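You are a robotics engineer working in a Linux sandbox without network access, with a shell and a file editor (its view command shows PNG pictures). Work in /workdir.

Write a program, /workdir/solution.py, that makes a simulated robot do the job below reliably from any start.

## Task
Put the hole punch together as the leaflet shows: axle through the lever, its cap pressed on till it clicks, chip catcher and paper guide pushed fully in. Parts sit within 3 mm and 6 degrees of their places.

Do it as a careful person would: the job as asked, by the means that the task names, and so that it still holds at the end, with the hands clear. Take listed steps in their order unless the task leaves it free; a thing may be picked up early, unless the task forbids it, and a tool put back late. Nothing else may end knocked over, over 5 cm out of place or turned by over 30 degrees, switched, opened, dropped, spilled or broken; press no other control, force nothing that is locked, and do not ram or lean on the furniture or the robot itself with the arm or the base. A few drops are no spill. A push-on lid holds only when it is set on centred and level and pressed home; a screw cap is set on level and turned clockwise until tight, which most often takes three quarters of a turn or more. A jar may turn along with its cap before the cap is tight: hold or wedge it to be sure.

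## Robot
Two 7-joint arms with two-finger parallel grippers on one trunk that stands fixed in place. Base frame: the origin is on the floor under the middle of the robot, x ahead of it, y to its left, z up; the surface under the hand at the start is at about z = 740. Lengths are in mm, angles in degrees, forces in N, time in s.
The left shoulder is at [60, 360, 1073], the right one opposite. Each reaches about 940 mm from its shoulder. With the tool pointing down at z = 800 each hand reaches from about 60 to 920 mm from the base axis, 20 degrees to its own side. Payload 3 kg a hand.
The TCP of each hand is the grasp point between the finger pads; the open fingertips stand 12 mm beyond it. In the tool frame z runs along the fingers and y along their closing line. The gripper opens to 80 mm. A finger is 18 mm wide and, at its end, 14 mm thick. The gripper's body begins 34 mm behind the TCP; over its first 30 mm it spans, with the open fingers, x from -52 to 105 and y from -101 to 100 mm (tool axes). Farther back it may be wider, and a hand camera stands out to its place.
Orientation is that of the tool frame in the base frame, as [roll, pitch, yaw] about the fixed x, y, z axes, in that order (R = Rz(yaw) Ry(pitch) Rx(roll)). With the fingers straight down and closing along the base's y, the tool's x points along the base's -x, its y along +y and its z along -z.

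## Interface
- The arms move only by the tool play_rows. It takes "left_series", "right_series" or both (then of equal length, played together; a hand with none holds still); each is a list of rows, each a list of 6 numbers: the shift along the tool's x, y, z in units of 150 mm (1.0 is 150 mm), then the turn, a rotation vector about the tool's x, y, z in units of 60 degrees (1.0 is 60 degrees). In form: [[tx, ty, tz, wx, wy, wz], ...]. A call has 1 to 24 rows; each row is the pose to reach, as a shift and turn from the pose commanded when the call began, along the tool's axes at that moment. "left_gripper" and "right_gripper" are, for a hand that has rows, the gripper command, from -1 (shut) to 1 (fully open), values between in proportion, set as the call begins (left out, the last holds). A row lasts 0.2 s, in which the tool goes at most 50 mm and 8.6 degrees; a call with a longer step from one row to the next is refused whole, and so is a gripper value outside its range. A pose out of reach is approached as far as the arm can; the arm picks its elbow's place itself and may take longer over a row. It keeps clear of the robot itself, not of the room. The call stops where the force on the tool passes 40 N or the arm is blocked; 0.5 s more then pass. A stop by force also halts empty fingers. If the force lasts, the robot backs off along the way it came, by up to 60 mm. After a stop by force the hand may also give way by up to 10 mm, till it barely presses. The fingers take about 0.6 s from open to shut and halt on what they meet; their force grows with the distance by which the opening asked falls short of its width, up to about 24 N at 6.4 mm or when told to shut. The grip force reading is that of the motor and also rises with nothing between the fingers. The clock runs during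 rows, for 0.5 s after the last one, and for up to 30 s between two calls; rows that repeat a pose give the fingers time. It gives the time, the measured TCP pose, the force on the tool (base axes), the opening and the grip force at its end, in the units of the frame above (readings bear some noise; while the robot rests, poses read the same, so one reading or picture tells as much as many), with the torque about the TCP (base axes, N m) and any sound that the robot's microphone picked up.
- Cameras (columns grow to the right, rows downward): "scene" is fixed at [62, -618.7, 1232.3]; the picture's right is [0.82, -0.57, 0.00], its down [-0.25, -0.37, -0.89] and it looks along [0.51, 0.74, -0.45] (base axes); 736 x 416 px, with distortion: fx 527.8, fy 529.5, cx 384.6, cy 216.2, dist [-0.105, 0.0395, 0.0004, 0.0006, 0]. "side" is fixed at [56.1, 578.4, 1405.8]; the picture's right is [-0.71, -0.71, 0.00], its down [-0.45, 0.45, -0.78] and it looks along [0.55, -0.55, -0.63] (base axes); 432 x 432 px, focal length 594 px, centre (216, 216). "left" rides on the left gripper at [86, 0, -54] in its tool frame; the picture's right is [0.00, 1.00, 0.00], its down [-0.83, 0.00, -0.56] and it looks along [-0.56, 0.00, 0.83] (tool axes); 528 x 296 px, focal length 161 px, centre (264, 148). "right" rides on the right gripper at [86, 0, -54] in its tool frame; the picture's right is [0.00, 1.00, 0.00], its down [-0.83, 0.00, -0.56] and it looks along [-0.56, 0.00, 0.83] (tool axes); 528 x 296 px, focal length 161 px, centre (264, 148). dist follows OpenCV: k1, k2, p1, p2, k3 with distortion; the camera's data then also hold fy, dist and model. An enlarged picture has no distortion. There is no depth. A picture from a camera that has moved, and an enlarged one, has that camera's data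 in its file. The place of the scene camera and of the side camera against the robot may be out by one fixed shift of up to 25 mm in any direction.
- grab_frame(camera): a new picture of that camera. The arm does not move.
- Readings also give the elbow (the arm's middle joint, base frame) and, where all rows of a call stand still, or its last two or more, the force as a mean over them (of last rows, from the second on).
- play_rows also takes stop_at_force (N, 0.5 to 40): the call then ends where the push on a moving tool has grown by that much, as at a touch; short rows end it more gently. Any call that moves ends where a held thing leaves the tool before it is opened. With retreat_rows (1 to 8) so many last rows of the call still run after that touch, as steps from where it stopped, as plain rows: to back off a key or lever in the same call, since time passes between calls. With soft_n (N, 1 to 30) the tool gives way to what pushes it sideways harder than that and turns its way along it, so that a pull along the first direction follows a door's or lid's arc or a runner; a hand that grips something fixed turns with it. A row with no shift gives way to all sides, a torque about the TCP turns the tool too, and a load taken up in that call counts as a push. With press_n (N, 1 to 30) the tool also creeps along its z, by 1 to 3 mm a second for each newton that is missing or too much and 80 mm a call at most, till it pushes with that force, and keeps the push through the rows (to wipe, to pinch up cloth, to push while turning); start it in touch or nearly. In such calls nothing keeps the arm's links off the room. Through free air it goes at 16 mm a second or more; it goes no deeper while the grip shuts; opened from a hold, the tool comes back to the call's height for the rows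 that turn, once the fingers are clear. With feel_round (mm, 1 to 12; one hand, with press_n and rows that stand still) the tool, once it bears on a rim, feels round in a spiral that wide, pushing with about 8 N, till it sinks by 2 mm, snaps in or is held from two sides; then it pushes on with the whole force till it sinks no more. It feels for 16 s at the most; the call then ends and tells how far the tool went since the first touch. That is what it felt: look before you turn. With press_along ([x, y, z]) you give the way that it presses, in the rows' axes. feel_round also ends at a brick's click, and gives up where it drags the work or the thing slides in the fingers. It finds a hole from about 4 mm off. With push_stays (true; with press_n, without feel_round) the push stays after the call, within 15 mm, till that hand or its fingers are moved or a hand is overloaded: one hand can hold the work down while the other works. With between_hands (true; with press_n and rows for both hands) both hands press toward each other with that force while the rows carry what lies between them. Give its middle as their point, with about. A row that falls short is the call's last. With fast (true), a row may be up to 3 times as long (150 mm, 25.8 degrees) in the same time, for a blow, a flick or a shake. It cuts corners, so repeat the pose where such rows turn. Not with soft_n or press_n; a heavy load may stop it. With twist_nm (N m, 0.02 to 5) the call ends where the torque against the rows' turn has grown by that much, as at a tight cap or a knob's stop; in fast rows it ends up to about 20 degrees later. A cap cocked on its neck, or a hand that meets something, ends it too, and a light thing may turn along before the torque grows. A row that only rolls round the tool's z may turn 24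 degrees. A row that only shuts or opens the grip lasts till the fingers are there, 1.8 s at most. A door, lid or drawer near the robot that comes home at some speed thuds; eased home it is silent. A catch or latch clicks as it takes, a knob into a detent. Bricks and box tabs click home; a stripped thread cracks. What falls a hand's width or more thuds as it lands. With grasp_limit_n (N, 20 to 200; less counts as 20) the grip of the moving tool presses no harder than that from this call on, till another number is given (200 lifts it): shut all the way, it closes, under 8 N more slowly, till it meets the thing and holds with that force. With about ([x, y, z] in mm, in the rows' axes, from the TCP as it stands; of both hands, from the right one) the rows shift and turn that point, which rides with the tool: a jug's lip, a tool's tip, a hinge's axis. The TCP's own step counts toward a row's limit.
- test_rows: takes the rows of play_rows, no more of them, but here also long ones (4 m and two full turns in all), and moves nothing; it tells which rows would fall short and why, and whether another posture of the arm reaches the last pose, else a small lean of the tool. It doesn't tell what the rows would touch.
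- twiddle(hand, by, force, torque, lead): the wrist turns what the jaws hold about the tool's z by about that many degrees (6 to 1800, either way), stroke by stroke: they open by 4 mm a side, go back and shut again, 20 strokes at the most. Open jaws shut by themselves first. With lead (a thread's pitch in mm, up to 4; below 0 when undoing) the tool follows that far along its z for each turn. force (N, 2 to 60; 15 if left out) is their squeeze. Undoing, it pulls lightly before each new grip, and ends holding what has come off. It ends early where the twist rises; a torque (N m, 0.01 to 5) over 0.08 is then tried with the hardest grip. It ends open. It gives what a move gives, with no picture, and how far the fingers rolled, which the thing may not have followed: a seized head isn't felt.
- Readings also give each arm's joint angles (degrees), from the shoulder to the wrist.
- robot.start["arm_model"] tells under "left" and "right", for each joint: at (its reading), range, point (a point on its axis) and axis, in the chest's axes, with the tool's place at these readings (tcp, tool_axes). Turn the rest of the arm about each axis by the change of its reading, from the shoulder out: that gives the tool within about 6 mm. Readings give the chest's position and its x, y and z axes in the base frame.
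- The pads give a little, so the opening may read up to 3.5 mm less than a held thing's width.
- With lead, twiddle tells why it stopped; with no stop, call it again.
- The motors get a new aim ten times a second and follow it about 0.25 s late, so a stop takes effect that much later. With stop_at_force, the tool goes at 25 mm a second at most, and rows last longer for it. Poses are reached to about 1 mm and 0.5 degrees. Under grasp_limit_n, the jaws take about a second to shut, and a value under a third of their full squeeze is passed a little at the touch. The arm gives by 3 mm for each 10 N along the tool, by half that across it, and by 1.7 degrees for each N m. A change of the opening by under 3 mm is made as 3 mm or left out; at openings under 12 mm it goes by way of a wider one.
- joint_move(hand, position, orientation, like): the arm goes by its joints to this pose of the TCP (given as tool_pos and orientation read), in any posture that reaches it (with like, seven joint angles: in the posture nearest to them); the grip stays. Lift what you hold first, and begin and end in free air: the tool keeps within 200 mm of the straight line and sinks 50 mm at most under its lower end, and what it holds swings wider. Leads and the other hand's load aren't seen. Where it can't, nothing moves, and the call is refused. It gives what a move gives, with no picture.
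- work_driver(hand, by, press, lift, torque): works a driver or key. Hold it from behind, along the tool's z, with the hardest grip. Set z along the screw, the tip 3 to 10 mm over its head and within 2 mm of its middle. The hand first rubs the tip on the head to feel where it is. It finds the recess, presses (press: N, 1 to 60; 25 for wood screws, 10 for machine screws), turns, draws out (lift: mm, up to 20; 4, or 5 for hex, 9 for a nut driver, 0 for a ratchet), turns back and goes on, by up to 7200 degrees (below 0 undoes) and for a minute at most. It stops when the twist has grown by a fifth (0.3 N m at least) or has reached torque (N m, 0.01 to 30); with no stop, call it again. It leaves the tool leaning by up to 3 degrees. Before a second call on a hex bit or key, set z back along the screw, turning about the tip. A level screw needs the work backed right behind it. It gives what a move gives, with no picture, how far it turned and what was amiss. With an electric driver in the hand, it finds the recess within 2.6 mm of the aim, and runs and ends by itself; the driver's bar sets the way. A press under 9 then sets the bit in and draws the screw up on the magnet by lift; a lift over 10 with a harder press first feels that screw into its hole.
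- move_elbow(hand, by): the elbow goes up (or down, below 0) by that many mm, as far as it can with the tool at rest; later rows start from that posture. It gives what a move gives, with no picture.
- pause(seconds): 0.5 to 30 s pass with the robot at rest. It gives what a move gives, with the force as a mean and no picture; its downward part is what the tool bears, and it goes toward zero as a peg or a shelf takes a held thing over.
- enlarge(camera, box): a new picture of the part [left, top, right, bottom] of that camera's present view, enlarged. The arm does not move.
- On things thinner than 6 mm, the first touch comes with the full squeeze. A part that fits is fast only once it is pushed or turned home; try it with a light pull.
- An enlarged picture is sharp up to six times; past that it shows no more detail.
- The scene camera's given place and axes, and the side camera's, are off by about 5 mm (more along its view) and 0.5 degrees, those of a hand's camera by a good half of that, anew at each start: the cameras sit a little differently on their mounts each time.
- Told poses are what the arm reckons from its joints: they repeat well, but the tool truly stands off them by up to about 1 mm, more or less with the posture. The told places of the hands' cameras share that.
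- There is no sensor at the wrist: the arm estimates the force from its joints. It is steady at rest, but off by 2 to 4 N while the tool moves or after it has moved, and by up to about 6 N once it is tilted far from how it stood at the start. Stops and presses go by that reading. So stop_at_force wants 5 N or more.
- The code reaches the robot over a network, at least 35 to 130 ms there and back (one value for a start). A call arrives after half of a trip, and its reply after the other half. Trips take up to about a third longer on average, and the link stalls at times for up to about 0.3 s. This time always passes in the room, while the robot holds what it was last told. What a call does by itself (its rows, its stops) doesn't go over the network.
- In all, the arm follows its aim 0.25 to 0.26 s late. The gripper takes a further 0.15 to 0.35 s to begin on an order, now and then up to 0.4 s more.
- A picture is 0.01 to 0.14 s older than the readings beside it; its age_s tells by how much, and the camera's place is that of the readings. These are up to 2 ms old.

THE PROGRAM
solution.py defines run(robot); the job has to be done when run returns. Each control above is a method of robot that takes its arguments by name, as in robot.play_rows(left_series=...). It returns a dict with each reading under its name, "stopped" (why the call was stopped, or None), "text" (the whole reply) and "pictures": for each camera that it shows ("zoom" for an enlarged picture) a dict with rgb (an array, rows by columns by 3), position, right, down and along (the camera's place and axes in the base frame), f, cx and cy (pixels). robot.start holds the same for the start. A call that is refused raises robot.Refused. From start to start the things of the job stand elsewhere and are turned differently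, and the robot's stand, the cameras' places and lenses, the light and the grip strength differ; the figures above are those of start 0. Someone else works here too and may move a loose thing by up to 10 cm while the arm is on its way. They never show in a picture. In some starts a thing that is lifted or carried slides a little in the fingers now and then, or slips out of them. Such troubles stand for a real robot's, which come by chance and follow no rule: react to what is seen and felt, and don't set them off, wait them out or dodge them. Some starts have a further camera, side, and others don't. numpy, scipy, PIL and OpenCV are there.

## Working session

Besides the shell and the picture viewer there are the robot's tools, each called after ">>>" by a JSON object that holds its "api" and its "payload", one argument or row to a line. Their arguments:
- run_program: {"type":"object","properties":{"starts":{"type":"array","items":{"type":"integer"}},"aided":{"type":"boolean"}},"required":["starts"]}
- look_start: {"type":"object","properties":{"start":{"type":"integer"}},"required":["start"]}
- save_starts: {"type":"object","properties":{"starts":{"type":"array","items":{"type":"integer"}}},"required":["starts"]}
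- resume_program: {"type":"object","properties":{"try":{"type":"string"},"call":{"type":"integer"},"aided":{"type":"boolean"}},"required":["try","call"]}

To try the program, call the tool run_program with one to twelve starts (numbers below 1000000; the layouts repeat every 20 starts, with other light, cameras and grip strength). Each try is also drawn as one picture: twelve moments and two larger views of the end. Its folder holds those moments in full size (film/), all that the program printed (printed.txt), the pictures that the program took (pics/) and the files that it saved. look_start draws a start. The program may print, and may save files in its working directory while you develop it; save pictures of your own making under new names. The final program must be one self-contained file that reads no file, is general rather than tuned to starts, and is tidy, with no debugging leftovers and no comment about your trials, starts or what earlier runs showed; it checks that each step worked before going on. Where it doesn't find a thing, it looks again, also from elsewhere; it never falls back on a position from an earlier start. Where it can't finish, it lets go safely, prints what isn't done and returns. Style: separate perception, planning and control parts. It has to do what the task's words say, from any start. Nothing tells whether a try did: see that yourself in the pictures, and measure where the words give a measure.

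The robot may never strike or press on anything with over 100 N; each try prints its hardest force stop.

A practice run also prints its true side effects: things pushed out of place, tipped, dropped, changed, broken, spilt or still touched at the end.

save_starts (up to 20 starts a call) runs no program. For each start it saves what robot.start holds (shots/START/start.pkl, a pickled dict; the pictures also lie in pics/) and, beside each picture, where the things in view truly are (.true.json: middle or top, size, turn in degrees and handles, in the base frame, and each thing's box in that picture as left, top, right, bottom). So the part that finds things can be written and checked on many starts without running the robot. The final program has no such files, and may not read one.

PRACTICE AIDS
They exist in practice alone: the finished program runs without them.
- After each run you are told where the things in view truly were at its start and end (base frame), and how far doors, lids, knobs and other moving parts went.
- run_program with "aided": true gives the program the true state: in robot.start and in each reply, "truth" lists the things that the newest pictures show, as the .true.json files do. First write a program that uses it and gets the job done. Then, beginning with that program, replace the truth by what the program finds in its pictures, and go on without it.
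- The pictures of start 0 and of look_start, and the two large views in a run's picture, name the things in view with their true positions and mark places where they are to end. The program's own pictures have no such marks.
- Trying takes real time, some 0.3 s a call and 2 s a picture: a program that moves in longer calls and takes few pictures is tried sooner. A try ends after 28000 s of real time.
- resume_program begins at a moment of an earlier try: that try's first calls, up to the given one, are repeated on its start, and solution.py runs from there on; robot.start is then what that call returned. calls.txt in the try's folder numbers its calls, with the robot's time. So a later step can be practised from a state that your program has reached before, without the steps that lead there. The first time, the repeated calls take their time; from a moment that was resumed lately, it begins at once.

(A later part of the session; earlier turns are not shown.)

```bash
cd /workdir/dev; ls ../runs/032_start174/d*inspect_pin* | head; python3 - <<'EOF'
import cv2,glob,numpy as np
fs=sorted(glob.glob('/workdir/runs/032_start174/d*inspect_pin*'),key=lambda f:int(f.split('/d')[-1].split('_')[0]))
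ims=[cv2.imread(f) for f in fs if int(f.split('/d')[-1].split('_')[0])>260][:3]
cv2.imwrite('/tmp/m.png',np.vstack(ims))
EOF
W=170 ./tf 032_start174 480 | grep "inspect\|survey" | cut -c1-150; cat src/24_search.py
```

```text
../runs/032_start174/d142_inspect_pin.jpg
../runs/032_start174/d162_inspect_pin.jpg
../runs/032_start174/d213_inspect_pin.jpg
../runs/032_start174/d269_inspect_pin.jpg
../runs/032_start174/d455_inspect_pin.jpg
../runs/032_start174/d640_inspect_pin.jpg
../runs/032_start174/d827_inspect_pin.jpg
[618|1649] survey [630.29 135.32 747.91 0. 0. 0.08] lever[661 336 769] 0.56 catcher[563 -226 753] 0.40 guide[486 413 762] 0.46 axle[704 -41 766] 0.39 
[640|1745] inspect pin False [540.5 104.15 772.97] axis [0.92 0.05 0.38] share 0.20
[658|1796] survey [630.23 135.3 747.91 0. 0. 0.06] lever[660 336 769] 0.56 catcher[563 -226 753] 0.40 guide[486 413 762] 0.44 axle[705 -41 766] 0.39 c
[804|2097] survey [630.39 135.39 747.91 0. 0. 0.07] lever[660 337 769] 0.56 catcher[564 -226 753] 0.40 guide[486 413 762] 0.45 axle[705 -41 766] 0.39 
[827|2179] inspect pin False [543.15 104.54 767.68] axis [0.83 0.02 0.55] share 0.22
[845|2226] survey [630.34 135.48 747.91 0. 0. 0.07] lever[660 337 769] 0.54 catcher[564 -226 753] 0.40 guide[486 414 762] 0.43 axle[705 -41 766] 0.42 


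# ======================================================================================================================
# Perception: finding things
# ======================================================================================================================

TINTS = {"lever": "red", "pin": "gold", "cap": "black", "spring": "steel", "axle": "grey", "catcher": "grey", "guide": "grey"}
ROLLS = {"lever": (0, 180), "catcher": (0, -90, 90), "guide": (0, -90, 90)}
RADII = {"spring": 6, "cap": 5, "pin": 14}
IN_HAND, SLIP, ASKEW = np.array([(2, 0.5, 2, 1.5, 5, 1.5), (6, 0, 6, 0, 12, 0), (0, 1, 0, 5, 0, 3)])
EVIDENCE = operator.attrgetter("evidence")
RESTS = {"axle": pose((104.5, -102.3, 18.3)) @ turn(Z, -90), "cap": pose((-21, -263, 13.9)) @ turn(Z, 90)}


class TopView:
    """A view laid out flat on a horizontal plane, with x along its columns and y along its rows."""

    def __init__(self, view, low, high, level, cell=1.0):
        self.view, self.level, self.cell = view, level, cell
        x, y = np.meshgrid(np.arange(low[0], high[0], cell), np.arange(low[1], high[1], cell))
        self.points = np.dstack([x, y, np.full(x.shape, level)])
        self.pixels = view.project(self.points)
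        self.valid = view.holds(self.pixels, 6)
        self.wanted = np.ones(x.shape, bool)
        self.rgb = sample(view.smooth, self.pixels)

    def mask(self, name):
        return (tint(name, self.rgb / self.view.grey) & self.valid).astype(np.float32)

    def cover(self, solids, border=2):
        """Takes the cells that these solids hide out of the search."""
        hidden = np.zeros(self.valid.shape, np.uint8)
        for shape, place in solids:
            for rings in shape.rings:
                corners, eye = apply(place, np.vstack(rings)), self.view.camera[:3, 3]
                flat = eye + (corners - eye) * (eye[2] - self.level) / np.maximum(eye[2] - corners[:, 2:], 10)
                cells = (flat - self.points[0, 0])[:, :2] / self.cell
                cv2.fillConvexPoly(hidden, cv2.convexHull(cells.astype(np.int32)), 1)
        self.valid = self.valid & ~cv2.dilate(hidden, np.ones((2 * border + 1,) * 2)).astype(bool)

    def peaks(self, scores, count, apart):
        """The cells with the highest scores, each well away from the better ones."""
        scores = np.where(self.valid & self.wanted, scores, 0).astype(np.float32)
        for _ in range(count):
            cell = np.unravel_index(scores.argmax(), scores.shape)
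            if scores[cell] <= 0:
                return
            yield cell
            cv2.circle(scores, cell[::-1], apart, 0, -1)

    def match(self, shape, posture, colour, count):
        """The places of its middle, and the headings, at which a shape's outline and colour fit best."""
        eye = shape.middle + 5000 * posture[2, :3]
        points, tangents = shape.edge_points(eye), apply(posture, shape.tangents)
        seen = (np.abs(tangents[:, 2]) < 0.5) & ~shape.hides(points, eye)
        spots = apply(posture, points[seen] - shape.middle) @ (1, 1j, 0) / 2
        doubled = -(tangents[seen, :2] @ (1, 1j)) ** 2
        field = edge_field(sample((self.view.matte if shape.shiny else self.view).smooth, self.pixels))
        field = field * self.valid * cv2.dilate(self.mask(colour), np.ones((5, 5)))
        field = cv2.GaussianBlur(np.dstack([field.real, field.imag]), (0, 0), 1.3)[::2, ::2]
        half, headings, scores = int(shape.extent / 2) + 2, np.arange(0, 360, 4), []
        for spin in np.exp(1j * np.radians(headings)):
            kernel = np.zeros((2 * half + 1,) * 2, np.complex64)
            cells = np.round(spots * spin)
            kernel[cells.imag.astype(int) + half, cells.real.astype(int) + half] = doubled * spin ** 2
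            scores.append(cv2.filter2D(field[..., 0], -1, kernel.real, borderType=cv2.BORDER_CONSTANT)
                          + cv2.filter2D(field[..., 1], -1, kernel.imag, borderType=cv2.BORDER_CONSTANT))
        best = np.kron(np.max(scores, axis=0), np.ones((2, 2)))[:self.valid.shape[0], :self.valid.shape[1]]
        return [(self.points[i, j], headings[np.argmax([s[i // 2, j // 2] for s in scores])])
                for i, j in self.peaks(best, count, 40)]

    def centroid(self, weights, spot, radius):
        weights = weights * (np.linalg.norm(self.points - spot, axis=2) < radius)
        return np.tensordot(weights, self.points) / weights.sum() if weights.any() else spot

    def blobs(self, weights, size, count, least):
        """The middles of the strongest blobs."""
        density = cv2.GaussianBlur((weights * self.valid).astype(np.float32), (0, 0), size / 4)
        return [self.points[cell] for cell in self.peaks(density - least, count, int(size))]


def postures_of(kind):
    """The rotations in which a small round part may rest."""
    lying = [turn(Z, heading) for heading in range(0, 180 if kind == "spring" else 360, 10 if kind == "pin" else 15)]
    return lying + [UPRIGHT] + [inverse(UPRIGHT)] * (kind != "spring")


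def guesses(kind, top, roll):
    """Rough places of a kind of part: where its middle is seen, and the rotations worth trying there."""
    mask = top.mask(TINTS[kind])
    if kind == "pin":
        spots = [top.centroid(mask, spot, radius) for spot in top.blobs(mask, 30, 2, 0.15) for radius in (42, 22)]
    elif kind == "cap":
        spots = top.blobs(mask - 1.5 * cv2.blur(mask, (45, 45)), 22, 2, 0.2)
    elif kind == "spring":
        shade = top.rgb.mean(axis=2) / top.view.grey.mean()
        spots = top.blobs(np.minimum(np.abs(cv2.GaussianBlur(shade, (0, 0), 2.0) - shade), 0.25) * mask, 20, 4, 0.025)
    else:
        return [(spot, [turn(Z, heading + more) @ turn(X, roll) for more in (-1.5, 0, 1.5, 178.5, 180, 181.5)])
                for spot, heading in top.match(SHAPES[kind], turn(X, roll), TINTS[kind], 2)]
    return [(spot, postures_of(kind)) for spot in spots]


def rest_along(scene, kind, eye, spot, rotation, tipping):
    """The resting pose of a part whose middle lies on the ray from the eye through the spot."""
    shape, middle = SHAPES[kind], spot
    for _ in range(2):
        place = pose(middle) @ rotation @ pose(-shape.middle)
        if kind == "pin" and rotation[2, 0] > 0.9:
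            place = shifted(place, (scene.board[2, 3] - place[2, 3]) * Z)
        else:
            place = scene.settle(kind, place, tipping)
        settled = apply(place, shape.middle)
        middle = eye + (spot - eye) * (settled[2] - eye[2]) / (spot[2] - eye[2])
    return shifted(place, middle - settled)


def slide_onto(view, kind, place, radius):
    """Moves a pose across the view to where the picture bears it out best; also returns the evidence."""
    outline = Outline(view, SHAPES[kind], inverse(view.camera) @ place)
    evidence, _, shift = outline.slide(radius, TINTS.get(kind))
    return shifted(place, view.camera[:3, :2] @ shift / outline.scale), evidence


def appraise(views, kind, place):
    """A part at this pose, with the evidence for it in the views and the share of its outline that they bear out."""
    outlines = [Outline(view, SHAPES[kind], inverse(view.camera) @ place) for view in views]
    evidence, shares = np.array([outline.slide(1.0, TINTS.get(kind))[:2] for outline in outlines]).T
    lengths = [outline.lengths.sum() for outline in outlines]
    thing = Thing(kind, levelled(kind, place))
    thing.evidence, thing.share = evidence.sum(), shares @ lengths / max(sum(lengths), 30)
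    return thing


def closer_fit(views, kind, place, spreads=(3, 3, 2, 3, 3, 4)):
    body = Body(SHAPES[kind], place, spreads)
    return appraise(refine(views, [body], (3, 2, 1.5, 1, 0.7), views[0].station), kind, body.pose)


def identify(scene, kind, views, spot, rotations, radius):
    """The best fit of a resting part round a spot of the first view."""
    view, shape, eye = views[0], SHAPES[kind], views[0].camera[:3, 3]
    tries = []
    for rotation, tipping in itertools.product(rotations, (24,) if kind in SMALL else (24, 0)):
        place, evidence = slide_onto(view, kind, rest_along(scene, kind, eye, spot, rotation, tipping), radius)
        tries.append((place, rotation, evidence + sum(slide_onto(other, kind, place, 3)[1] for other in views[1:])))
    found = []
    for (place, rotation, _), tipping in itertools.product(sorted(tries, key=lambda item: -item[2])[:3], (24, 0)):
        place = rest_along(scene, kind, eye, apply(place, shape.middle), rotation, tipping)
        found.append(closer_fit(views, kind, slide_onto(view, kind, place, 4)[0], (3, 3, 0.7, 2, 2, 6)))
    return max(found, key=EVIDENCE)


def right_way_round(views, place, expected):
    """The cap's pose or that pose end for end, going by where its dark hole is seen, or else by the expected pose."""
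    rings = np.multiply.outer((2.5, 6.8), [(0, np.cos(t), np.sin(t)) for t in np.arange(16) * np.pi / 8])

    def evidence(option):
        total = 0.02 * option[:3, 0] @ expected[:3, 0]
        for view in views:
            pixels = view.project(apply(slide_onto(view, "cap", option, 2.5)[0], rings))
            inner, outer = np.log(sample(view.smooth.mean(axis=2), pixels) + 2)
            eye = view.camera[:3, 3]
            facing = option[:3, 0] @ unit(option[:3, 3] - eye)
            if facing > 0.25 and not hidden(option[None, :3, 3], eye, view.blockers, SHAPES["cap"])[0]:
                total += facing * np.clip(np.percentile(outer, 25) - np.median(inner) - 0.45, -0.45, 0.6)
        return total

    return max(place, end_for_end("cap", place), key=evidence)


def recognise(scene, thing, views):
    """The best fit of a part in close views: near the pose that it is thought to have, or at rest in another."""
    kind, views = thing.kind, sorted(views, key=lambda view: view.camera[2, 2])
    body, middle = Body(thing.shape, thing.pose, None), pose(thing.shape.middle)
    body.search(views, (4.5, 4.5, 3, 0, 0, 3), np.full(6, 1.5), 1.5)
    found = [closer_fit(views, kind, body.pose)]

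    def shake(limits, steps):
        body.pose = max(found, key=EVIDENCE).pose
        poses = np.array([body.pose @ middle @ nudge(six) @ inverse(middle) for six in grid(limits, steps)])
        return [closer_fit(views, kind, place) for place, _ in body.choose(views, poses, 1.5)]

    if kind in SMALL:
        found.append(identify(scene, kind, views, thing.middle, postures_of(kind), 8))
    else:
        found += shake((36, 4.5, 3, 0, 0, 2), (1.5, 1.5, 3, 1, 1, 1))
        best = max(found, key=EVIDENCE)
        heading = flattened(shifted(best.pose, -best.pose[:3, 3]), 0)
        rotations = [heading @ turn(Z, more) @ turn(X, roll) for more in (0, 180) for roll in ROLLS.get(kind, (0,))]
        found.append(identify(scene, kind, views, best.middle, rotations, 8))
        for _ in range(0 if kind in ROUND else 2):
            found += shake((0, 4.5, 6, 20, 10, 0), (1, 1.5, 1.5, 5, 1.25, 1))
    best = max(found, key=EVIDENCE)
    if kind == "cap":
        best.pose = right_way_round(views, best.pose, thing.pose)
    return best


def grip_guesses(kind, load, expected, views, slip, askew):
    """Poses in the hand, with their spreads, that are worth a closer fit; the first view is that hand's own.

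    The part may have slid and swung between the pads by `slip` times the usual, and a large one may sit askew.
    """
    freedom = np.array([1, 1, 1, 1, 0.15 if kind == "cap" else 1 if kind in SMALL else min(slip, 1) ** 1.5, 1])
    swing = 80 / max(np.linalg.norm(apply(expected, load.shape.corners), axis=1).max(), 20)
    bodies = [Body(load.shape, expected, None, load.hand) for _ in range(1 + (askew and kind not in SMALL))]
    for body in bodies[1:]:
        body.search(views[:1], ASKEW, np.full(6, 0.5), 0.8)
    for body in bodies:
        found = body.search(views, SLIP * freedom * slip, (1.2, 1, 1.2, 1, swing, 1), 1.2, 0.05 / load.shape.trust ** 0.6)
        for place, _ in found[:1 if kind in SMALL else 3]:
            yield place, IN_HAND * freedom * min(slip, 1)


def top_view(scene, view, low, high, level):
    """A top view in which what is known to stand on the table is left out of the search."""
    top = TopView(view, low, high, level)
    on_frame = int(level > scene.frame[2, 3] + 20)
    top.cover(scene.solids()[on_frame:-1] + scene.surroundings()[1:])
    return top


def find_parts(scene, views):
    """Replaces the scene's loose parts by those that the views show best."""
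    before = [thing for thing in scene.things if thing.seat is None]
    scene.things = [thing for thing in scene.things if thing.seat is not None]
    for view in views:
        view.blockers = list(view.blockers) + scene.solids()
    tops = []
    for view in views:
        eye, middle = view.camera[:3, 3], scene.board[:3, 3]
        top = top_view(scene, view, (middle[0] - 390, eye[1] - 330), (middle[0] + 200, eye[1] + 330), middle[2] + 6)
        top.wanted = (top.points[..., 1] - middle[1]) * np.sign(eye[1] - middle[1]) > -25
        tops.append(top)
    for kind in KIT:
        add_parts(scene, kind, tops, CHANCE, [thing.pose for thing in before if thing.kind == kind])
        for top in tops:
            top.cover([(thing.shape, thing.pose) for thing in scene.loose(kind)])


def add_parts(scene, kind, tops, least_share, likely=()):
    """Looks for a kind of part in top views and at its likely poses, and keeps as many of the best finds as the kit has."""
    wanted, found = KIT[kind] - len(scene.fitted(kind)), scene.loose(kind)
    likely = [*likely, scene.board @ RESTS[kind]] if kind in RESTS else likely
    for top, place in itertools.product(tops, likely if wanted else ()):
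        found.append(appraise([top.view], kind, slide_onto(top.view, kind, place, 4)[0]))
        found[-1].evidence *= 1.5
    for roll in ROLLS.get(kind, (0,)) if wanted else ():
        if not (roll and found and max(found, key=EVIDENCE).share > 0.35):
            found += [identify(scene, kind, [top.view], *guess, RADII.get(kind, 18))
                      for top in tops for guess in guesses(kind, top, roll)]
    scene.things = [thing for thing in scene.things if thing not in found]
    for thing in sorted(found, key=EVIDENCE, reverse=True):
        others = [other for other in scene.things + scene.mistakes if other.kind == kind]
        plausible = thing.share > least_share and not any(map(thing.overlaps, others)) and scene.has_room_for(thing)
        if plausible and len(scene.loose(kind)) < wanted:
            scene.things.append(thing)


def hiding_places(scene, last_seen):
    """Spots to search when a part is not seen from above: on and round the frame, then all over the table."""
    near = apply(scene.frame, [(110, 25, 0), (110, -25, 0), (-25, 10, 21), (-25, -10, 21), (20, 95, 0), (20, -95, 0)])
    far = apply(scene.board, [(x, y, 0) for x in (-110, 70, -290) for y in (0, -180, 180, -360, 360)])
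    return [spot for spots in (near, far) for spot in sorted(spots, key=lambda spot: np.linalg.norm(spot - last_seen))]


def blue_spot(views, height):
    """Roughly where the frame is, going by its colour."""
    spots = []
    for view in views:
        eye = view.camera[:3, 3]
        top = TopView(view, eye[:2] - (350, 600), eye[:2] + 600, height + 35, 5.0)
        spots += [(cv2.GaussianBlur(top.mask("blue"), (0, 0), 10), top)]
    density, top = max(spots, key=lambda item: item[0].max())
    cell = np.unravel_index(density.argmax(), density.shape)
    return top.points[cell] - 35 * Z if density[cell] > 0.2 else None


def find_frame(scene, views, spot):
    """The frame's pose: where it was last seen, or round a rough place with any heading; None if it is at neither."""
    def closer(place, bonus):
        body, seen = Body(SHAPES["frame"], place, (5, 5, 0.5, 0.1, 0.1, 3)), [copy.copy(view) for view in views]
        for view in seen:
            view.blockers = view.blockers + [(thing.shape, place @ thing.seat.pose) for thing in scene.things if thing.seat]
        body.search(seen, (6, 6, 0, 0, 0, 4), (1.5, 1.5, 1, 1, 1, 1), 1.5)
        return body.share(refine(seen, [body], (3, 2, 1.5, 1))) + bonus, body.pose

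    fits = [(0.22, None)] + ([] if scene.frame is None else [closer(scene.frame, 0.1)])
    if spot is not None:
        bodies = [Body(SHAPES["frame"], pose(spot) @ turn(Z, yaw), None) for yaw in range(-180, 180, 12)]
        best = max(bodies, key=lambda body: body.search(views, (45, 45, 0, 0, 0, 4), (5, 5, 1, 1, 1, 4), 4)[0][1])
        fits.append(closer(best.pose, 0))
    return max(fits, key=lambda fit: fit[0])[1]


def find_board(views, frame):
    """The pose of the board on which the frame stands."""
    body = Body(SHAPES["board"], flattened(frame, frame[2, 3]), (3, 3, 0.05, 0.02, 0.02, 1))
    body.search(views, (70, 70, 0, 0, 0, 6), (5, 5, 1, 1, 1, 1.5), 4)
    refine(views, [body], (6, 4, 2, 1.5))
    return flattened(body.pose, frame[2, 3])


def ring_contrast(view, inner, outer, places):
    """For each pose, how much brighter the picture is at the inner points than at the outer ones."""
    brightness, total = cv2.GaussianBlur(np.log(view.smooth.mean(axis=2) + 10), (0, 0), 0.8), 0
    pixels = [view.project(np.einsum("nij,mj->nmi", places[:, :3, :3], ring) + places[:, None, :3, 3]) for ring in (inner, outer)]
    step = sample(brightness, pixels[0]) - sample(brightness, pixels[1])
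    return (np.clip(step, -0.3, 0.3) * view.holds(pixels[0]) * view.holds(pixels[1])).sum(axis=1)


def find_leaflet(scene, views):
    """The pose of the bright card behind the board, if there is one."""
    shape = SHAPES["leaflet"]
    inward = np.cross(shape.tangents, shape.planes[0, 4, :3])
    inward *= np.sign(np.sum(inward * (shape.points.mean(axis=0) - shape.points), axis=1))[:, None]
    place = scene.board @ pose((220, 0, -BOARD_THICKNESS))
    for width, steps in ((10, (8, 12, 3)), (3, (1.5, 2, 0.5))):
        grid = itertools.product(np.arange(-11, 12) * steps[0], np.arange(-12, 13) * steps[1], np.arange(-5, 6) * steps[2])
        places = np.array([place @ pose((x, y, 0)) @ turn(Z, yaw) for x, y, yaw in grid])
        contrast = sum(ring_contrast(view, shape.points + width * inward, shape.points - width * inward, places) for view in views)
        place = places[contrast.argmax()]
    return place if contrast.max() > 5 else None


def find_clutter(scene, views):
    """Points on the heap of cloth beside the board, taken to rise steeply from its rim."""
    points = [np.zeros((0, 3))]
    for view in views:
        eye = view.camera[:3, 3]
        top = TopView(view, eye[:2] - (350, 500), eye[:2] + 500, scene.table, 5.0)
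        heap = cv2.morphologyEx(top.mask("teal").astype(np.uint8), cv2.MORPH_CLOSE, np.ones((3, 3)))
        inside = cv2.distanceTransform(cv2.morphologyEx(heap, cv2.MORPH_OPEN, np.ones((5, 5))), cv2.DIST_L2, 3) * top.cell
        chosen = (inside > 0) & (np.sign(top.points[..., 1] - scene.board[1, 3]) == np.sign(eye[1] - scene.board[1, 3]))
        points.append(top.points[chosen] + np.outer(np.minimum(1.5 * inside[chosen], 150), Z))
    return np.vstack(points)
```

View /tmp/m.png

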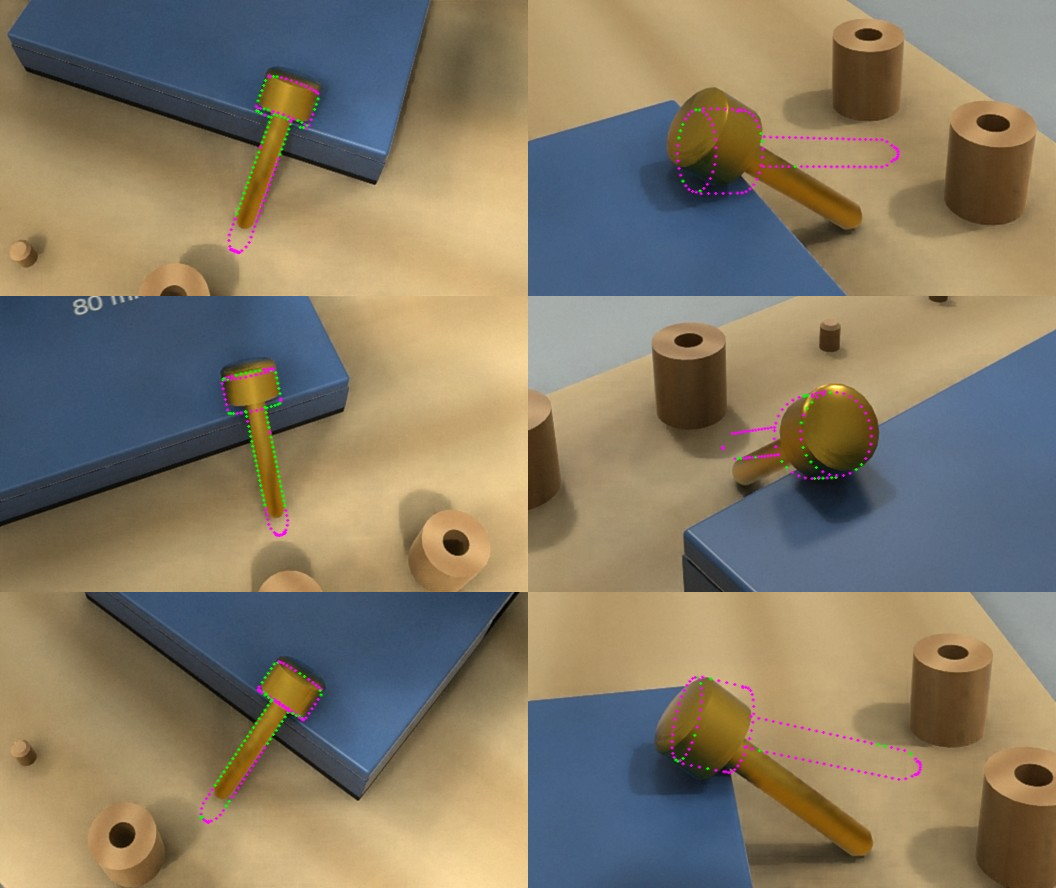

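```bash
cd /workdir/dev; W=175 ./tf 032_start166 0 290 | grep -v "touch\|search_at\|measure" | head -50; echo ...; W=175 ./tf 032_start166 930 | grep -v "touch\|search_at"
```

```text
[0|0] cwd /workdir/runs/032_start166 [490.2, 367.6, 1016.5]
[38|237] survey [680.6 134.83 747.79 0. 0. -0.01] lever[711 336 768] 0.52 catcher[466 92 753] 0.48 guide[522 388 762] 0.45 axle[756 -42 766] 0.41 pin[546 -156 750] 0.50 pin[51
[45|268] inspect spring True [508.56 152.16 749.79] axis [0. 0. 1.] share 0.39
[45|279] plan spring right 0.8 [504 152 760] lean0@-0 yaw-0 -> [691 95 812] lean0@0 yaw-0 g[20. 0. 5.] short 0
[54|291] shut right 13.7 31.7
[61|304] call left {} stopped: None ['left hand out of reach, approached as far as the arm can: row 2 (row 2: the arm would meet the other arm; short by 30.0 mm and 0.0 degree
[61|304] MISS left [-123.12 -147.51 31.47 -37.72 0.18 -70.48] [-0.7 1.1 -1.8] q[24 -2 -5 141 32 18 -50] d[-6 -1 1] gap 46
[88|348] examine spring short 0.0 share 0.42 [0. 0. 0. 0. 0. 0.]
[94|363] inspect spring True [797.63 127.96 746.65] axis [1. 0.02 -0.] share 0.33
[94|449] plan spring left 2.4 [792 128 754] lean0@-179 yaw1 -> [577 15 762] lean0@180 yaw180 g[16. 0. 7.] STAGING
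[102|467] shut left 0.0 22.2
[103|468] SETBACK the spring is not gripped
[104|472] straighten left q[33 -29 -35 135 -22 84 -16] d[-37 -14 14] gap 611
[123|526] survey [680.56 134.73 747.79 0. 0. -0.02] lever[711 336 768] 0.52 catcher[466 92 753] 0.47 guide[522 388 762] 0.43 axle[756 -43 766] 0.39 pin[546 -156 750] 0.50 pin[
[129|550] examine spring short 0.0 share 0.46 [0. 0. 0. 0. 0. 0.]
[148|618] survey [680.67 134.54 747.79 0. 0. -0.08] lever[711 335 768] 0.49 catcher[466 92 753] 0.48 guide[523 388 762] 0.43 axle[756 -43 766] 0.41 pin[546 -156 750] 0.49 pin[
[154|645] inspect spring False [841.83 504.19 749.79] axis [0. 0. 1.] share 0.01
[160|661] SETBACK the spring is not on its seat
[160|661] examine spring short 0.0 share 0.13 [-1.01 0.04 -0.02 -0. 0.02 0.01]
[173|686] inspect spring True [812.97 71.67 746.64] axis [1. 0.01 0.] share 0.26
[173|745] plan spring left 7.9 [821 68 761] lean18@50 yaw1 -> PINCH w13.5 g[18.2 -3.38 14.23] STAGING
[181|773] call left {'stop_at_force': 8} stopped: None ['left hand out of reach, approached as far as the arm can: row 2 (row 2: the arm is stretched; short by 3.0 mm and 0.0 
[183|774] shut left 0.0 25.1
[184|776] SETBACK the spring is not gripped
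[185|779] MISS left [-2.14 0.23 2.43 -0.2 0.3 0.] [0. -0.7 -1.9] q[2 -23 -9 136 -12 80 -27] d[-11 -4 4] gap 567
[203|836] survey [680.54 134.75 747.79 0. 0. -0.04] lever[711 336 768] 0.52 catcher[466 92 753] 0.47 guide[522 388 762] 0.44 axle[756 -42 766] 0.37 pin[546 -156 750] 0.52 pin[
[209|868] examine spring short 0.0 share 0.46 [0. 0. 0. 0. 0. 0.]
[214|883] inspect spring False [660.51 539.88 749.79] axis [0. 0. 1.] share 0.05
[232|931] survey [680.66 134.89 747.79 0. 0. -0.07] lever[712 336 769] 0.52 catcher[466 92 753] 0.47 guide[523 388 762] 0.43 axle[756 -42 766] 0.39 pin[546 -155 750] 0.50 pin[
[238|961] SETBACK the spring is not on its seat
[238|961] examine spring short 0.0 share 0.10 [-0.07 0.01 0.04 -0. 0.02 -0.01]
[256|1002] inspect spring False [814.93 70.34 746.65] axis [1. -0.02 0.] share 0.24
[276|1053] inspect spring False [695.33 176.5 802.39] axis [0. 0. 1.] share 0.22
...
[931|3068] call right {} stopped: None ['right hand out of reach, approached as far as the arm can: row 16 (row 16: the arm would meet the other arm; short by 16.0 mm and 1.0 
[931|3069] MISS right [13.48 -3.18 -6.85 -0.05 1.39 1.07] [-0.4 0.1 -2.1] q[26 33 14 92 6 32 -27] d[5 -5 3] gap 48
[936|3079] measure dframe [-0.88 -2.22 0.31 -0.12 0.05 0.24] dload [1.27 0.01 -1.42 -0.02 -0.02 -0.2] part [57.42 93.53 79.39 0. 1. -0.] 0.26
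[940|3088] shut right 0.0 24.6
[948|3111] call left {'stop_at_force': 12} stopped: None [] [736.6 255.1 832.8] F [-2.1 2.3 -1.5] Fo [0.5 -0.2 -1.8] w 16.8
[948|3111] fed True [57.64 67.92 78.24]
[949|3113] call left {'stop_at_force': 17} stopped: None [] [735.4 255.4 833.6] F [-0.9 0.4 -1.6] Fo [0.2 -0.2 -1.9] w 16.8
[950|3126] call left {'stop_at_force': 30} stopped: stopped in row 24 ['heard: snap'] [737.1 247.9 834.] F [-2.7 2.2 0.] Fo [-1.1 -3. -1.7] w 16.8
[954|3144] MISS right [-0.89 -2.52 -0.24 0.15 -0.2 -0.19] [0. 0.3 -3.8] q[-17 -23 7 136 -6 79 -34] d[6 2 -2] gap 528
[958|3156] examine cap short 0.2 share 0.41 [0.19 0. 0. 0. 0. 0.]
[964|3179] inspect catcher True [465.28 91.21 752.92] axis [0.06 -1. 0.01] share 0.37
[964|3182] plan catcher right 1.4 [469 34 757] lean2@-17 yaw94 -> [700 62 768] lean0@91 yaw91 g[123. 0. 16.] short 45
[973|3200] shut right 30.8 32.0
[983|3232] measure dframe [0.86 0.78 0.46 -0.03 -0.04 -0.02] dload [0.7 0.07 0.46 -0. -0.64 0.25] part [15.09 -78.9 5.01 -0. -1. -0.] 0.35
[992|3252] measure dframe [-0.16 -0.49 0.45 -0.02 -0. -0.1] dload [-0. 0. -0. 0. -0. -0.] part [15.75 -64.99 4.25 -0. -1. -0.] 0.34
[1005|3310] call right {'stop_at_force': 12} stopped: None [] [701.4 10. 770.] F [-0.5 0.6 -1.9] Fo [0.2 3.4 -2.3] w 30.4
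[1005|3310] fed True [14.95 -43.96 4.63]
[1006|3321] call right {'stop_at_force': 15} stopped: None [] [700.5 63.2 769.1] F [-0.2 -0.2 -2.2] Fo [0.3 3.2 -2.6] w 30.4
[1016|3358] examine catcher short 43.4 share 0.41 [43.36 0. 0. 0. 0. 0.]
[1024|3381] shut right 0.0 25.1
[1029|3396] call right {'stop_at_force': 17} stopped: None [] [700.8 80.8 772.1] F [-1.7 0.1 -3.4] Fo [-0.6 1.7 -0.4] w 0.0
[1030|3412] call right {'stop_at_force': 27} stopped: stopped in row 24 [] [702.7 86.5 771.6] F [-2.1 -1.6 -2.2] Fo [0.1 1. -0.8] w 0.0
[1038|3437] examine catcher short 0.3 share 0.49 [0.33 -0. 0. 0. 0. 0.]
[1039|3442] straighten right q[31 -29 -34 136 -22 84 -17] d[-36 -14 14] gap 632
[1046|3464] inspect guide True [521.4 388.6 761.48] axis [0.88 0.48 -0.] share 0.40
[1046|3466] plan guide left 1.2 [579 420 765] lean0@-177 yaw-151 -> [639 283 769] lean0@-89 yaw-89 g[137.4 0. 17.] short 0
[1055|3577] shut left 21.4 31.9
[1058|3616] call left {} stopped: stopped in row 5 ( [] [600.1 408.7 809.7] F [-2. 0. -0.3] Fo [-1.2 1.8 -3.] w 0.0
[1058|3616] SETBACK a move was stopped: stopped in row 5 (left hand): the held thing left the tool; the commanded pose is now the measured one
```

```bash
cd /workdir/dev; grep -n -B14 "SETBACK" ../runs/032_start176/trace.txt | sed 's/  */ /g; s/\[ /[/g; s/ \]/]/g' | cut -c1-210 | grep -v "share\|angles" | head -50; cat src/36_routes.py
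```

```text
281-[504|1418] MISS right [-395.22 52.8 -114.39 19.16 -79.29 -42.95] [-0.4 0. -1.4] q[-44 67 95 84 105 -32 -208] d[86 11 -62] gap 560
282-[504|1418] NOROUTE right [780 -218 1108] lean65@38 yaw74 -> [430 -440 1100] lean15@-155 yaw25 q[-44 67 95 84 105 -32 -208] d[86 11 -62] gap 560
283-[504|1419] NOROUTE right [780 -218 1108] lean65@38 yaw74 -> [430 -440 1100] lean15@-155 yaw25 q[-44 67 95 84 105 -32 -208] d[86 11 -62] gap 560
284-[505|1421] call right {'stop_at_force': 12} stopped: None [] [780.5 -218.3 1108.2] F [-0.4 0. -1.3] Fo [1.3 -0.2 -0.7] w 30.4
285-[506|1429] call right {'stop_at_force': 12} stopped: None ['right hand out of reach, approached as far as the arm can: row 4 (row 4: joint 6, 7 at its end (1 is at the shoulder); short by 13.0 mm and 5.0 de
287-[507|1432] call right {'hand': 'right', 'by': 300} stopped: None ['right hand out of reach, approached as far as the arm can: row 1'] [787.2 -131.5 1100.5] F [0. -1.5 -1.6] Fo [2.2 0. -0.3] w 30.4
289-[508|1433] call right {'hand': 'right', 'by': 300} stopped: None ['right hand out of reach, approached as far as the arm can: row 1'] [787.1 -131.5 1100.5] F [-0.2 -1.4 -1.4] Fo [2.3 -0.1 -0.2] w 30.4
291-[509|1434] call right {'hand': 'right', 'by': 300} stopped: None ['right hand out of reach, approached as far as the arm can: row 1'] [787.1 -131.5 1100.5] F [-0.2 -1.3 -1.2] Fo [2.4 0. -0.2] w 30.4
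293-[509|1434] elbow right [-35. 76. 100. 84. 89. -33. -209.] q[-35 75 98 84 90 -32 -209] d[87 -13 -46] gap 501
294-[509|1434] MISS right [-438.42 128.68 -117.99 23.59 -84.15 -52.7] [-0.2 -1.3 -1.2] q[-35 75 98 84 90 -32 -209] d[87 -13 -46] gap 501
295:[509|1434] SETBACK the arm does not get home
--
330-[523|1479] elbow right [-29. 77. 99. 86. 84. -33. -208.] q[-30 67 90 86 94 -24 -207] d[77 -12 -38] gap 436
331-[523|1479] MISS right [-449.25 209.84 -104.43 23.92 -84.36 -61.21] [0. 0.1 -0.3] q[-30 67 90 86 94 -24 -207] d[77 -12 -38] gap 436
332-[524|1481] call right {'stop_at_force': 12} stopped: None [] [759.1 -55. 1084.6] F [-0.1 0.2 -0.4] Fo [1.5 0. 0.1] w 30.4
333-[525|1484] call right {'stop_at_force': 12} stopped: None ['right hand out of reach, approached as far as the arm can: row 2 (row 2: joint 7 at its end (1 is at the shoulder); short by 22.0 mm and 7.0 degre
335-[526|1486] call right {'hand': 'right', 'by': 300} stopped: None ['right hand out of reach, approached as far as the arm can: row 1'] [758.2 -24.7 1087.9] F [0.1 -0.7 -1.5] Fo [1. 0.4 -0.4] w 30.4
337-[527|1487] call right {'hand': 'right', 'by': 300} stopped: None ['right hand out of reach, approached as far as the arm can: row 1'] [758.2 -24.7 1087.8] F [0.3 -0.6 -1.5] Fo [1. 0.3 -0.3] w 30.4
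339-[528|1488] call right {'hand': 'right', 'by': 300} stopped: None ['right hand out of reach, approached as far as the arm can: row 1'] [758.3 -24.8 1087.8] F [0.2 -0.8 -1.5] Fo [1. 0.4 -0.4] w 30.4
341-[528|1488] elbow right [-27. 68. 90. 85. 93. -22. -210.] q[-27 66 88 85 94 -20 -209] d[74 -15 -34] gap 415
342-[528|1488] MISS right [-460.05 237.55 -110.64 25.51 -87.53 -64.53] [0.2 -0.8 -1.5] q[-27 66 88 85 94 -20 -209] d[74 -15 -34] gap 415
343:[528|1488] SETBACK the arm does not get home


# ======================================================================================================================
# Planning: viewpoints, pushes and routes
# ======================================================================================================================

WRIST = np.array([0, 0, -215, 1.0])
WALL_OPENING = 50


def plan_views(arm, terrain, focus, subjects, blockers, taken, way, distances):
    """The tool poses from which the arm's camera sees the subjects from a new direction, the best first.

    A subject is a shape, its pose, and how far beyond its edge nearest to the focus the others count. `taken` are
    earlier camera places; a direction counts little as new where it differs along the way only.
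    """
    tools = []
    for yaw, elevation, distance in itertools.product(range(0, 360, 20), (20, 35, 50, 65, 82), distances):
        tool = hand_pose((0, 0, 0), yaw, 48 - elevation)
        tools.append(shifted(tool, focus - apply(tool @ MOUNT, distance * unit((0, -0.14, 1)))))
    tools = np.array(tools)
    wrists, other_wrist = tools[:, :3] @ WRIST, arm.other.tool[:3] @ WRIST
    crossing = np.maximum(1 - arm.side * (wrists[:, 1] - other_wrist[1]) / 200, 0)
    for least_gap in (55, 35, 15):
        costs = 0.6 * reach_costs(arm, tools, terrain, arm.other.balls(), least_gap) + crossing ** 2
        if np.isfinite(costs).sum() >= 8:
            break
    for i in np.flatnonzero(np.isfinite(costs)):
        eye = apply(tools[i], MOUNT[:3, 3])
        costs[i] += terrain.hand_costs(shifted(tools[i], -15 * Z), arm.opening)[0]
        costs[i] += 0.6 * np.log(np.linalg.norm(eye - focus))
        for old in taken:
            sights = (np.array([eye, old]) - focus) @ (np.eye(3) - 0.8 * np.outer(way, way))
            costs[i] -= 0.8 * np.log(0.06 + np.sin(np.radians(angle_between(*sights))) ** 2)
        for subject in subjects if np.isfinite(costs[i]) else ():
            costs[i] -= np.log(0.01 + visibility(eye, focus, terrain, blockers, *subject))
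    return tools[costs.argsort()[:np.isfinite(costs).sum()]]


def visibility(eye, focus, terrain, blockers, shape, place, radius):
    """The share of a shape's edges near the focus that is seen from the eye."""
    apart = np.linalg.norm(apply(place, shape.points) - focus, axis=1)
    near = np.flatnonzero(apart < apart.min() + radius)
    near, local = near[::len(near) // 90 + 1], apply(inverse(place), eye)
    points = shape.edge_points(local, near)
    placed = apply(place, points)
    seen = ~(shape.hides(points, local) | hidden(placed, eye, blockers, shape) | terrain.heap_hides(placed, eye))
    return np.mean(seen * np.linalg.norm(np.cross(shape.tangents[near], unit(points - local)), axis=1))


def plan_touch(arm, terrain, point, direction, opening, other_balls):
    """The tool pose whose fingertips bear on a point of an upright face, pushing along a level direction."""
    heading = np.degrees(np.arctan2(direction[1], direction[0]))
    tools = []
    for tilt, side, rise in itertools.product((20, 30, 40, 50, 60), (1, -1), (0, 3)):
        tool = hand_pose((0, 0, 0), heading + 90 - 90 * side, side * tilt)
        tools.append(shifted(tool, point + rise * Z - apply(tool, (-9 * side, 0, 12))))
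    costs = reach_costs(arm, np.array(tools), terrain, other_balls) + np.tile([0, 0.3], len(tools) // 2)
    costs += [terrain.hand_costs(shifted(tool, -4 * direction), opening)[0] for tool in tools]
    return tools[costs.argmin()] if np.isfinite(costs.min()) else None


def roomiest_shift(scene, arms, thing):
    """The shift of the frame, away from a part beside it, after which the part can be gripped best; or None."""
    frame, offset = scene.frame, apply(inverse(scene.frame), thing.middle)[:2]
    away = frame[:3, :2] @ (np.clip(offset, (-75, -61), (75, 61)) - offset)
    own_costs, options = np.array([family.costs for family in grasps_of(thing.kind)]), []
    for distance in (42, 32, 24, 18, 14, 10, -10) if 0 < np.linalg.norm(away) < 70 else ():
        scene.move_frame(shifted(frame, distance * unit(away)))
        if gap(scene.frame, scene.first_frame)[0] < 45 and all(other.seat or scene.has_room_for(other) for other in scene.things):
            terrain, origins = Terrain(scene, [thing]), equivalents(thing.kind, thing.pose)
            cost = min((own_costs + rate_holds(arm, terrain, thing.kind, origins)[0]).min() for arm in arms)
            options += [(cost + abs(distance) / 100, distance * unit(away))] * int(distance > 0 or np.isfinite(cost))
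    scene.move_frame(frame)
    return min(options, key=lambda option: option[0])[1] if options else None


def plan_drag(scene, arms, thing):
    """The arm, the tool pose on the frame's back wall and the shift that make room round a part; or None."""
    shift, terrain = roomiest_shift(scene, arms, thing), Terrain(scene)
    tools = np.array([scene.frame @ hand_pose((57.5, 0, 68), yaw, tilt) for yaw in (-90, 90) for tilt in (-15, 0, 15)])
    costs = np.array([reach_costs(arm, tools, terrain) for arm in arms])
    costs += [terrain.hand_costs(tool, WALL_OPENING)[0] for tool in tools]
    arm, tool = np.unravel_index(costs.argmin(), costs.shape)
    return (arms[arm], tools[tool], shift) if shift is not None and np.isfinite(costs.min()) else None


def joint_route(arm, angles, target):
    """Poses that lead to the target by way of an even turn of all joints to these angles."""
    stops = [arm.tool, *arm.kinematics.forward(np.linspace(arm.angles, angles, 9)[1:-1])[0], target]
    return [step for start, end in zip(stops, stops[1:]) for step in between(start, end)]


def plan_route(arm, terrain, target, margin=25):
    """Poses that lead to the target: up, across at the least height that is clear, and down; None if there are none.

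    The way keeps the margin from the other arm, or as much as its ends do, if need be by a bend to the arm's side.
    """
    goal = arm.kinematics.postures(target[None])[0][0]
    margin = min(margin, arm_gaps(arm, np.array([arm.angles, goal]), arm.other.balls(), terrain).min() - 3)
    (lean, yaw), (last_lean, last_yaw) = lean_and_yaw(arm.tool), lean_and_yaw(target)
    swung = [lean_and_yaw(tool)[1] for tool in arm.kinematics.forward(np.linspace(arm.angles, goal, 12))[0]]
    last_yaw += 360 * round((np.unwrap([yaw] + swung, period=360)[-1] - last_yaw) / 360)
    start, end = arm.tool[:3, 3], target[:3, 3]
    outline = [terrain.PALM, fingers_shape(round(arm.opening)).skin(5.0)]
    outline = np.vstack(outline + ([apply(arm.load.pose, arm.load.shape.skin(7.0))] if arm.load else []))
    heights = np.arange(min(start[2], end[2]), 1250, 20)
    for bend, height in sorted(itertools.product((0, 70, 160), heights), key=sum):
        first, last = (np.r_[point[:2], max(point[2], height)] for point in (start, end))
        steps = max((np.linalg.norm(end - start) + np.pi * bend) / (34 if arm.load else 45),
                    (abs(last_yaw - yaw) + np.linalg.norm(last_lean - lean)) / 7)
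        way = [pose(first + t * (last - first) + np.sin(np.pi * t) * bend * arm.side * Y)
               @ nudge(np.r_[0, 0, 0, lean + t * (last_lean - lean)]) @ hand_pose((0, 0, 0), yaw + t * (last_yaw - yaw))
               for t in np.linspace(0, 1, int(steps) + 2)]
        if any(terrain.room(apply(tool, outline) - 10 * Z)[0] < len(terrain.MARGINS) for tool in way):
            continue
        poses = between(arm.tool, way[0], 30) + way[1:] + between(way[-1], target, 30)
        angles, reached = arm.kinematics.solve(np.array(poses), np.linspace(arm.angles, goal, len(poses)), 25)
        stretched = angles[:, 3].min() < min(arm.angles[3], goal[3], 38) - 3
        if reached.mean() > 0.85 and not stretched and arm_gaps(arm, angles, arm.other.balls(), terrain).min() > margin:
            return poses
    return None
```

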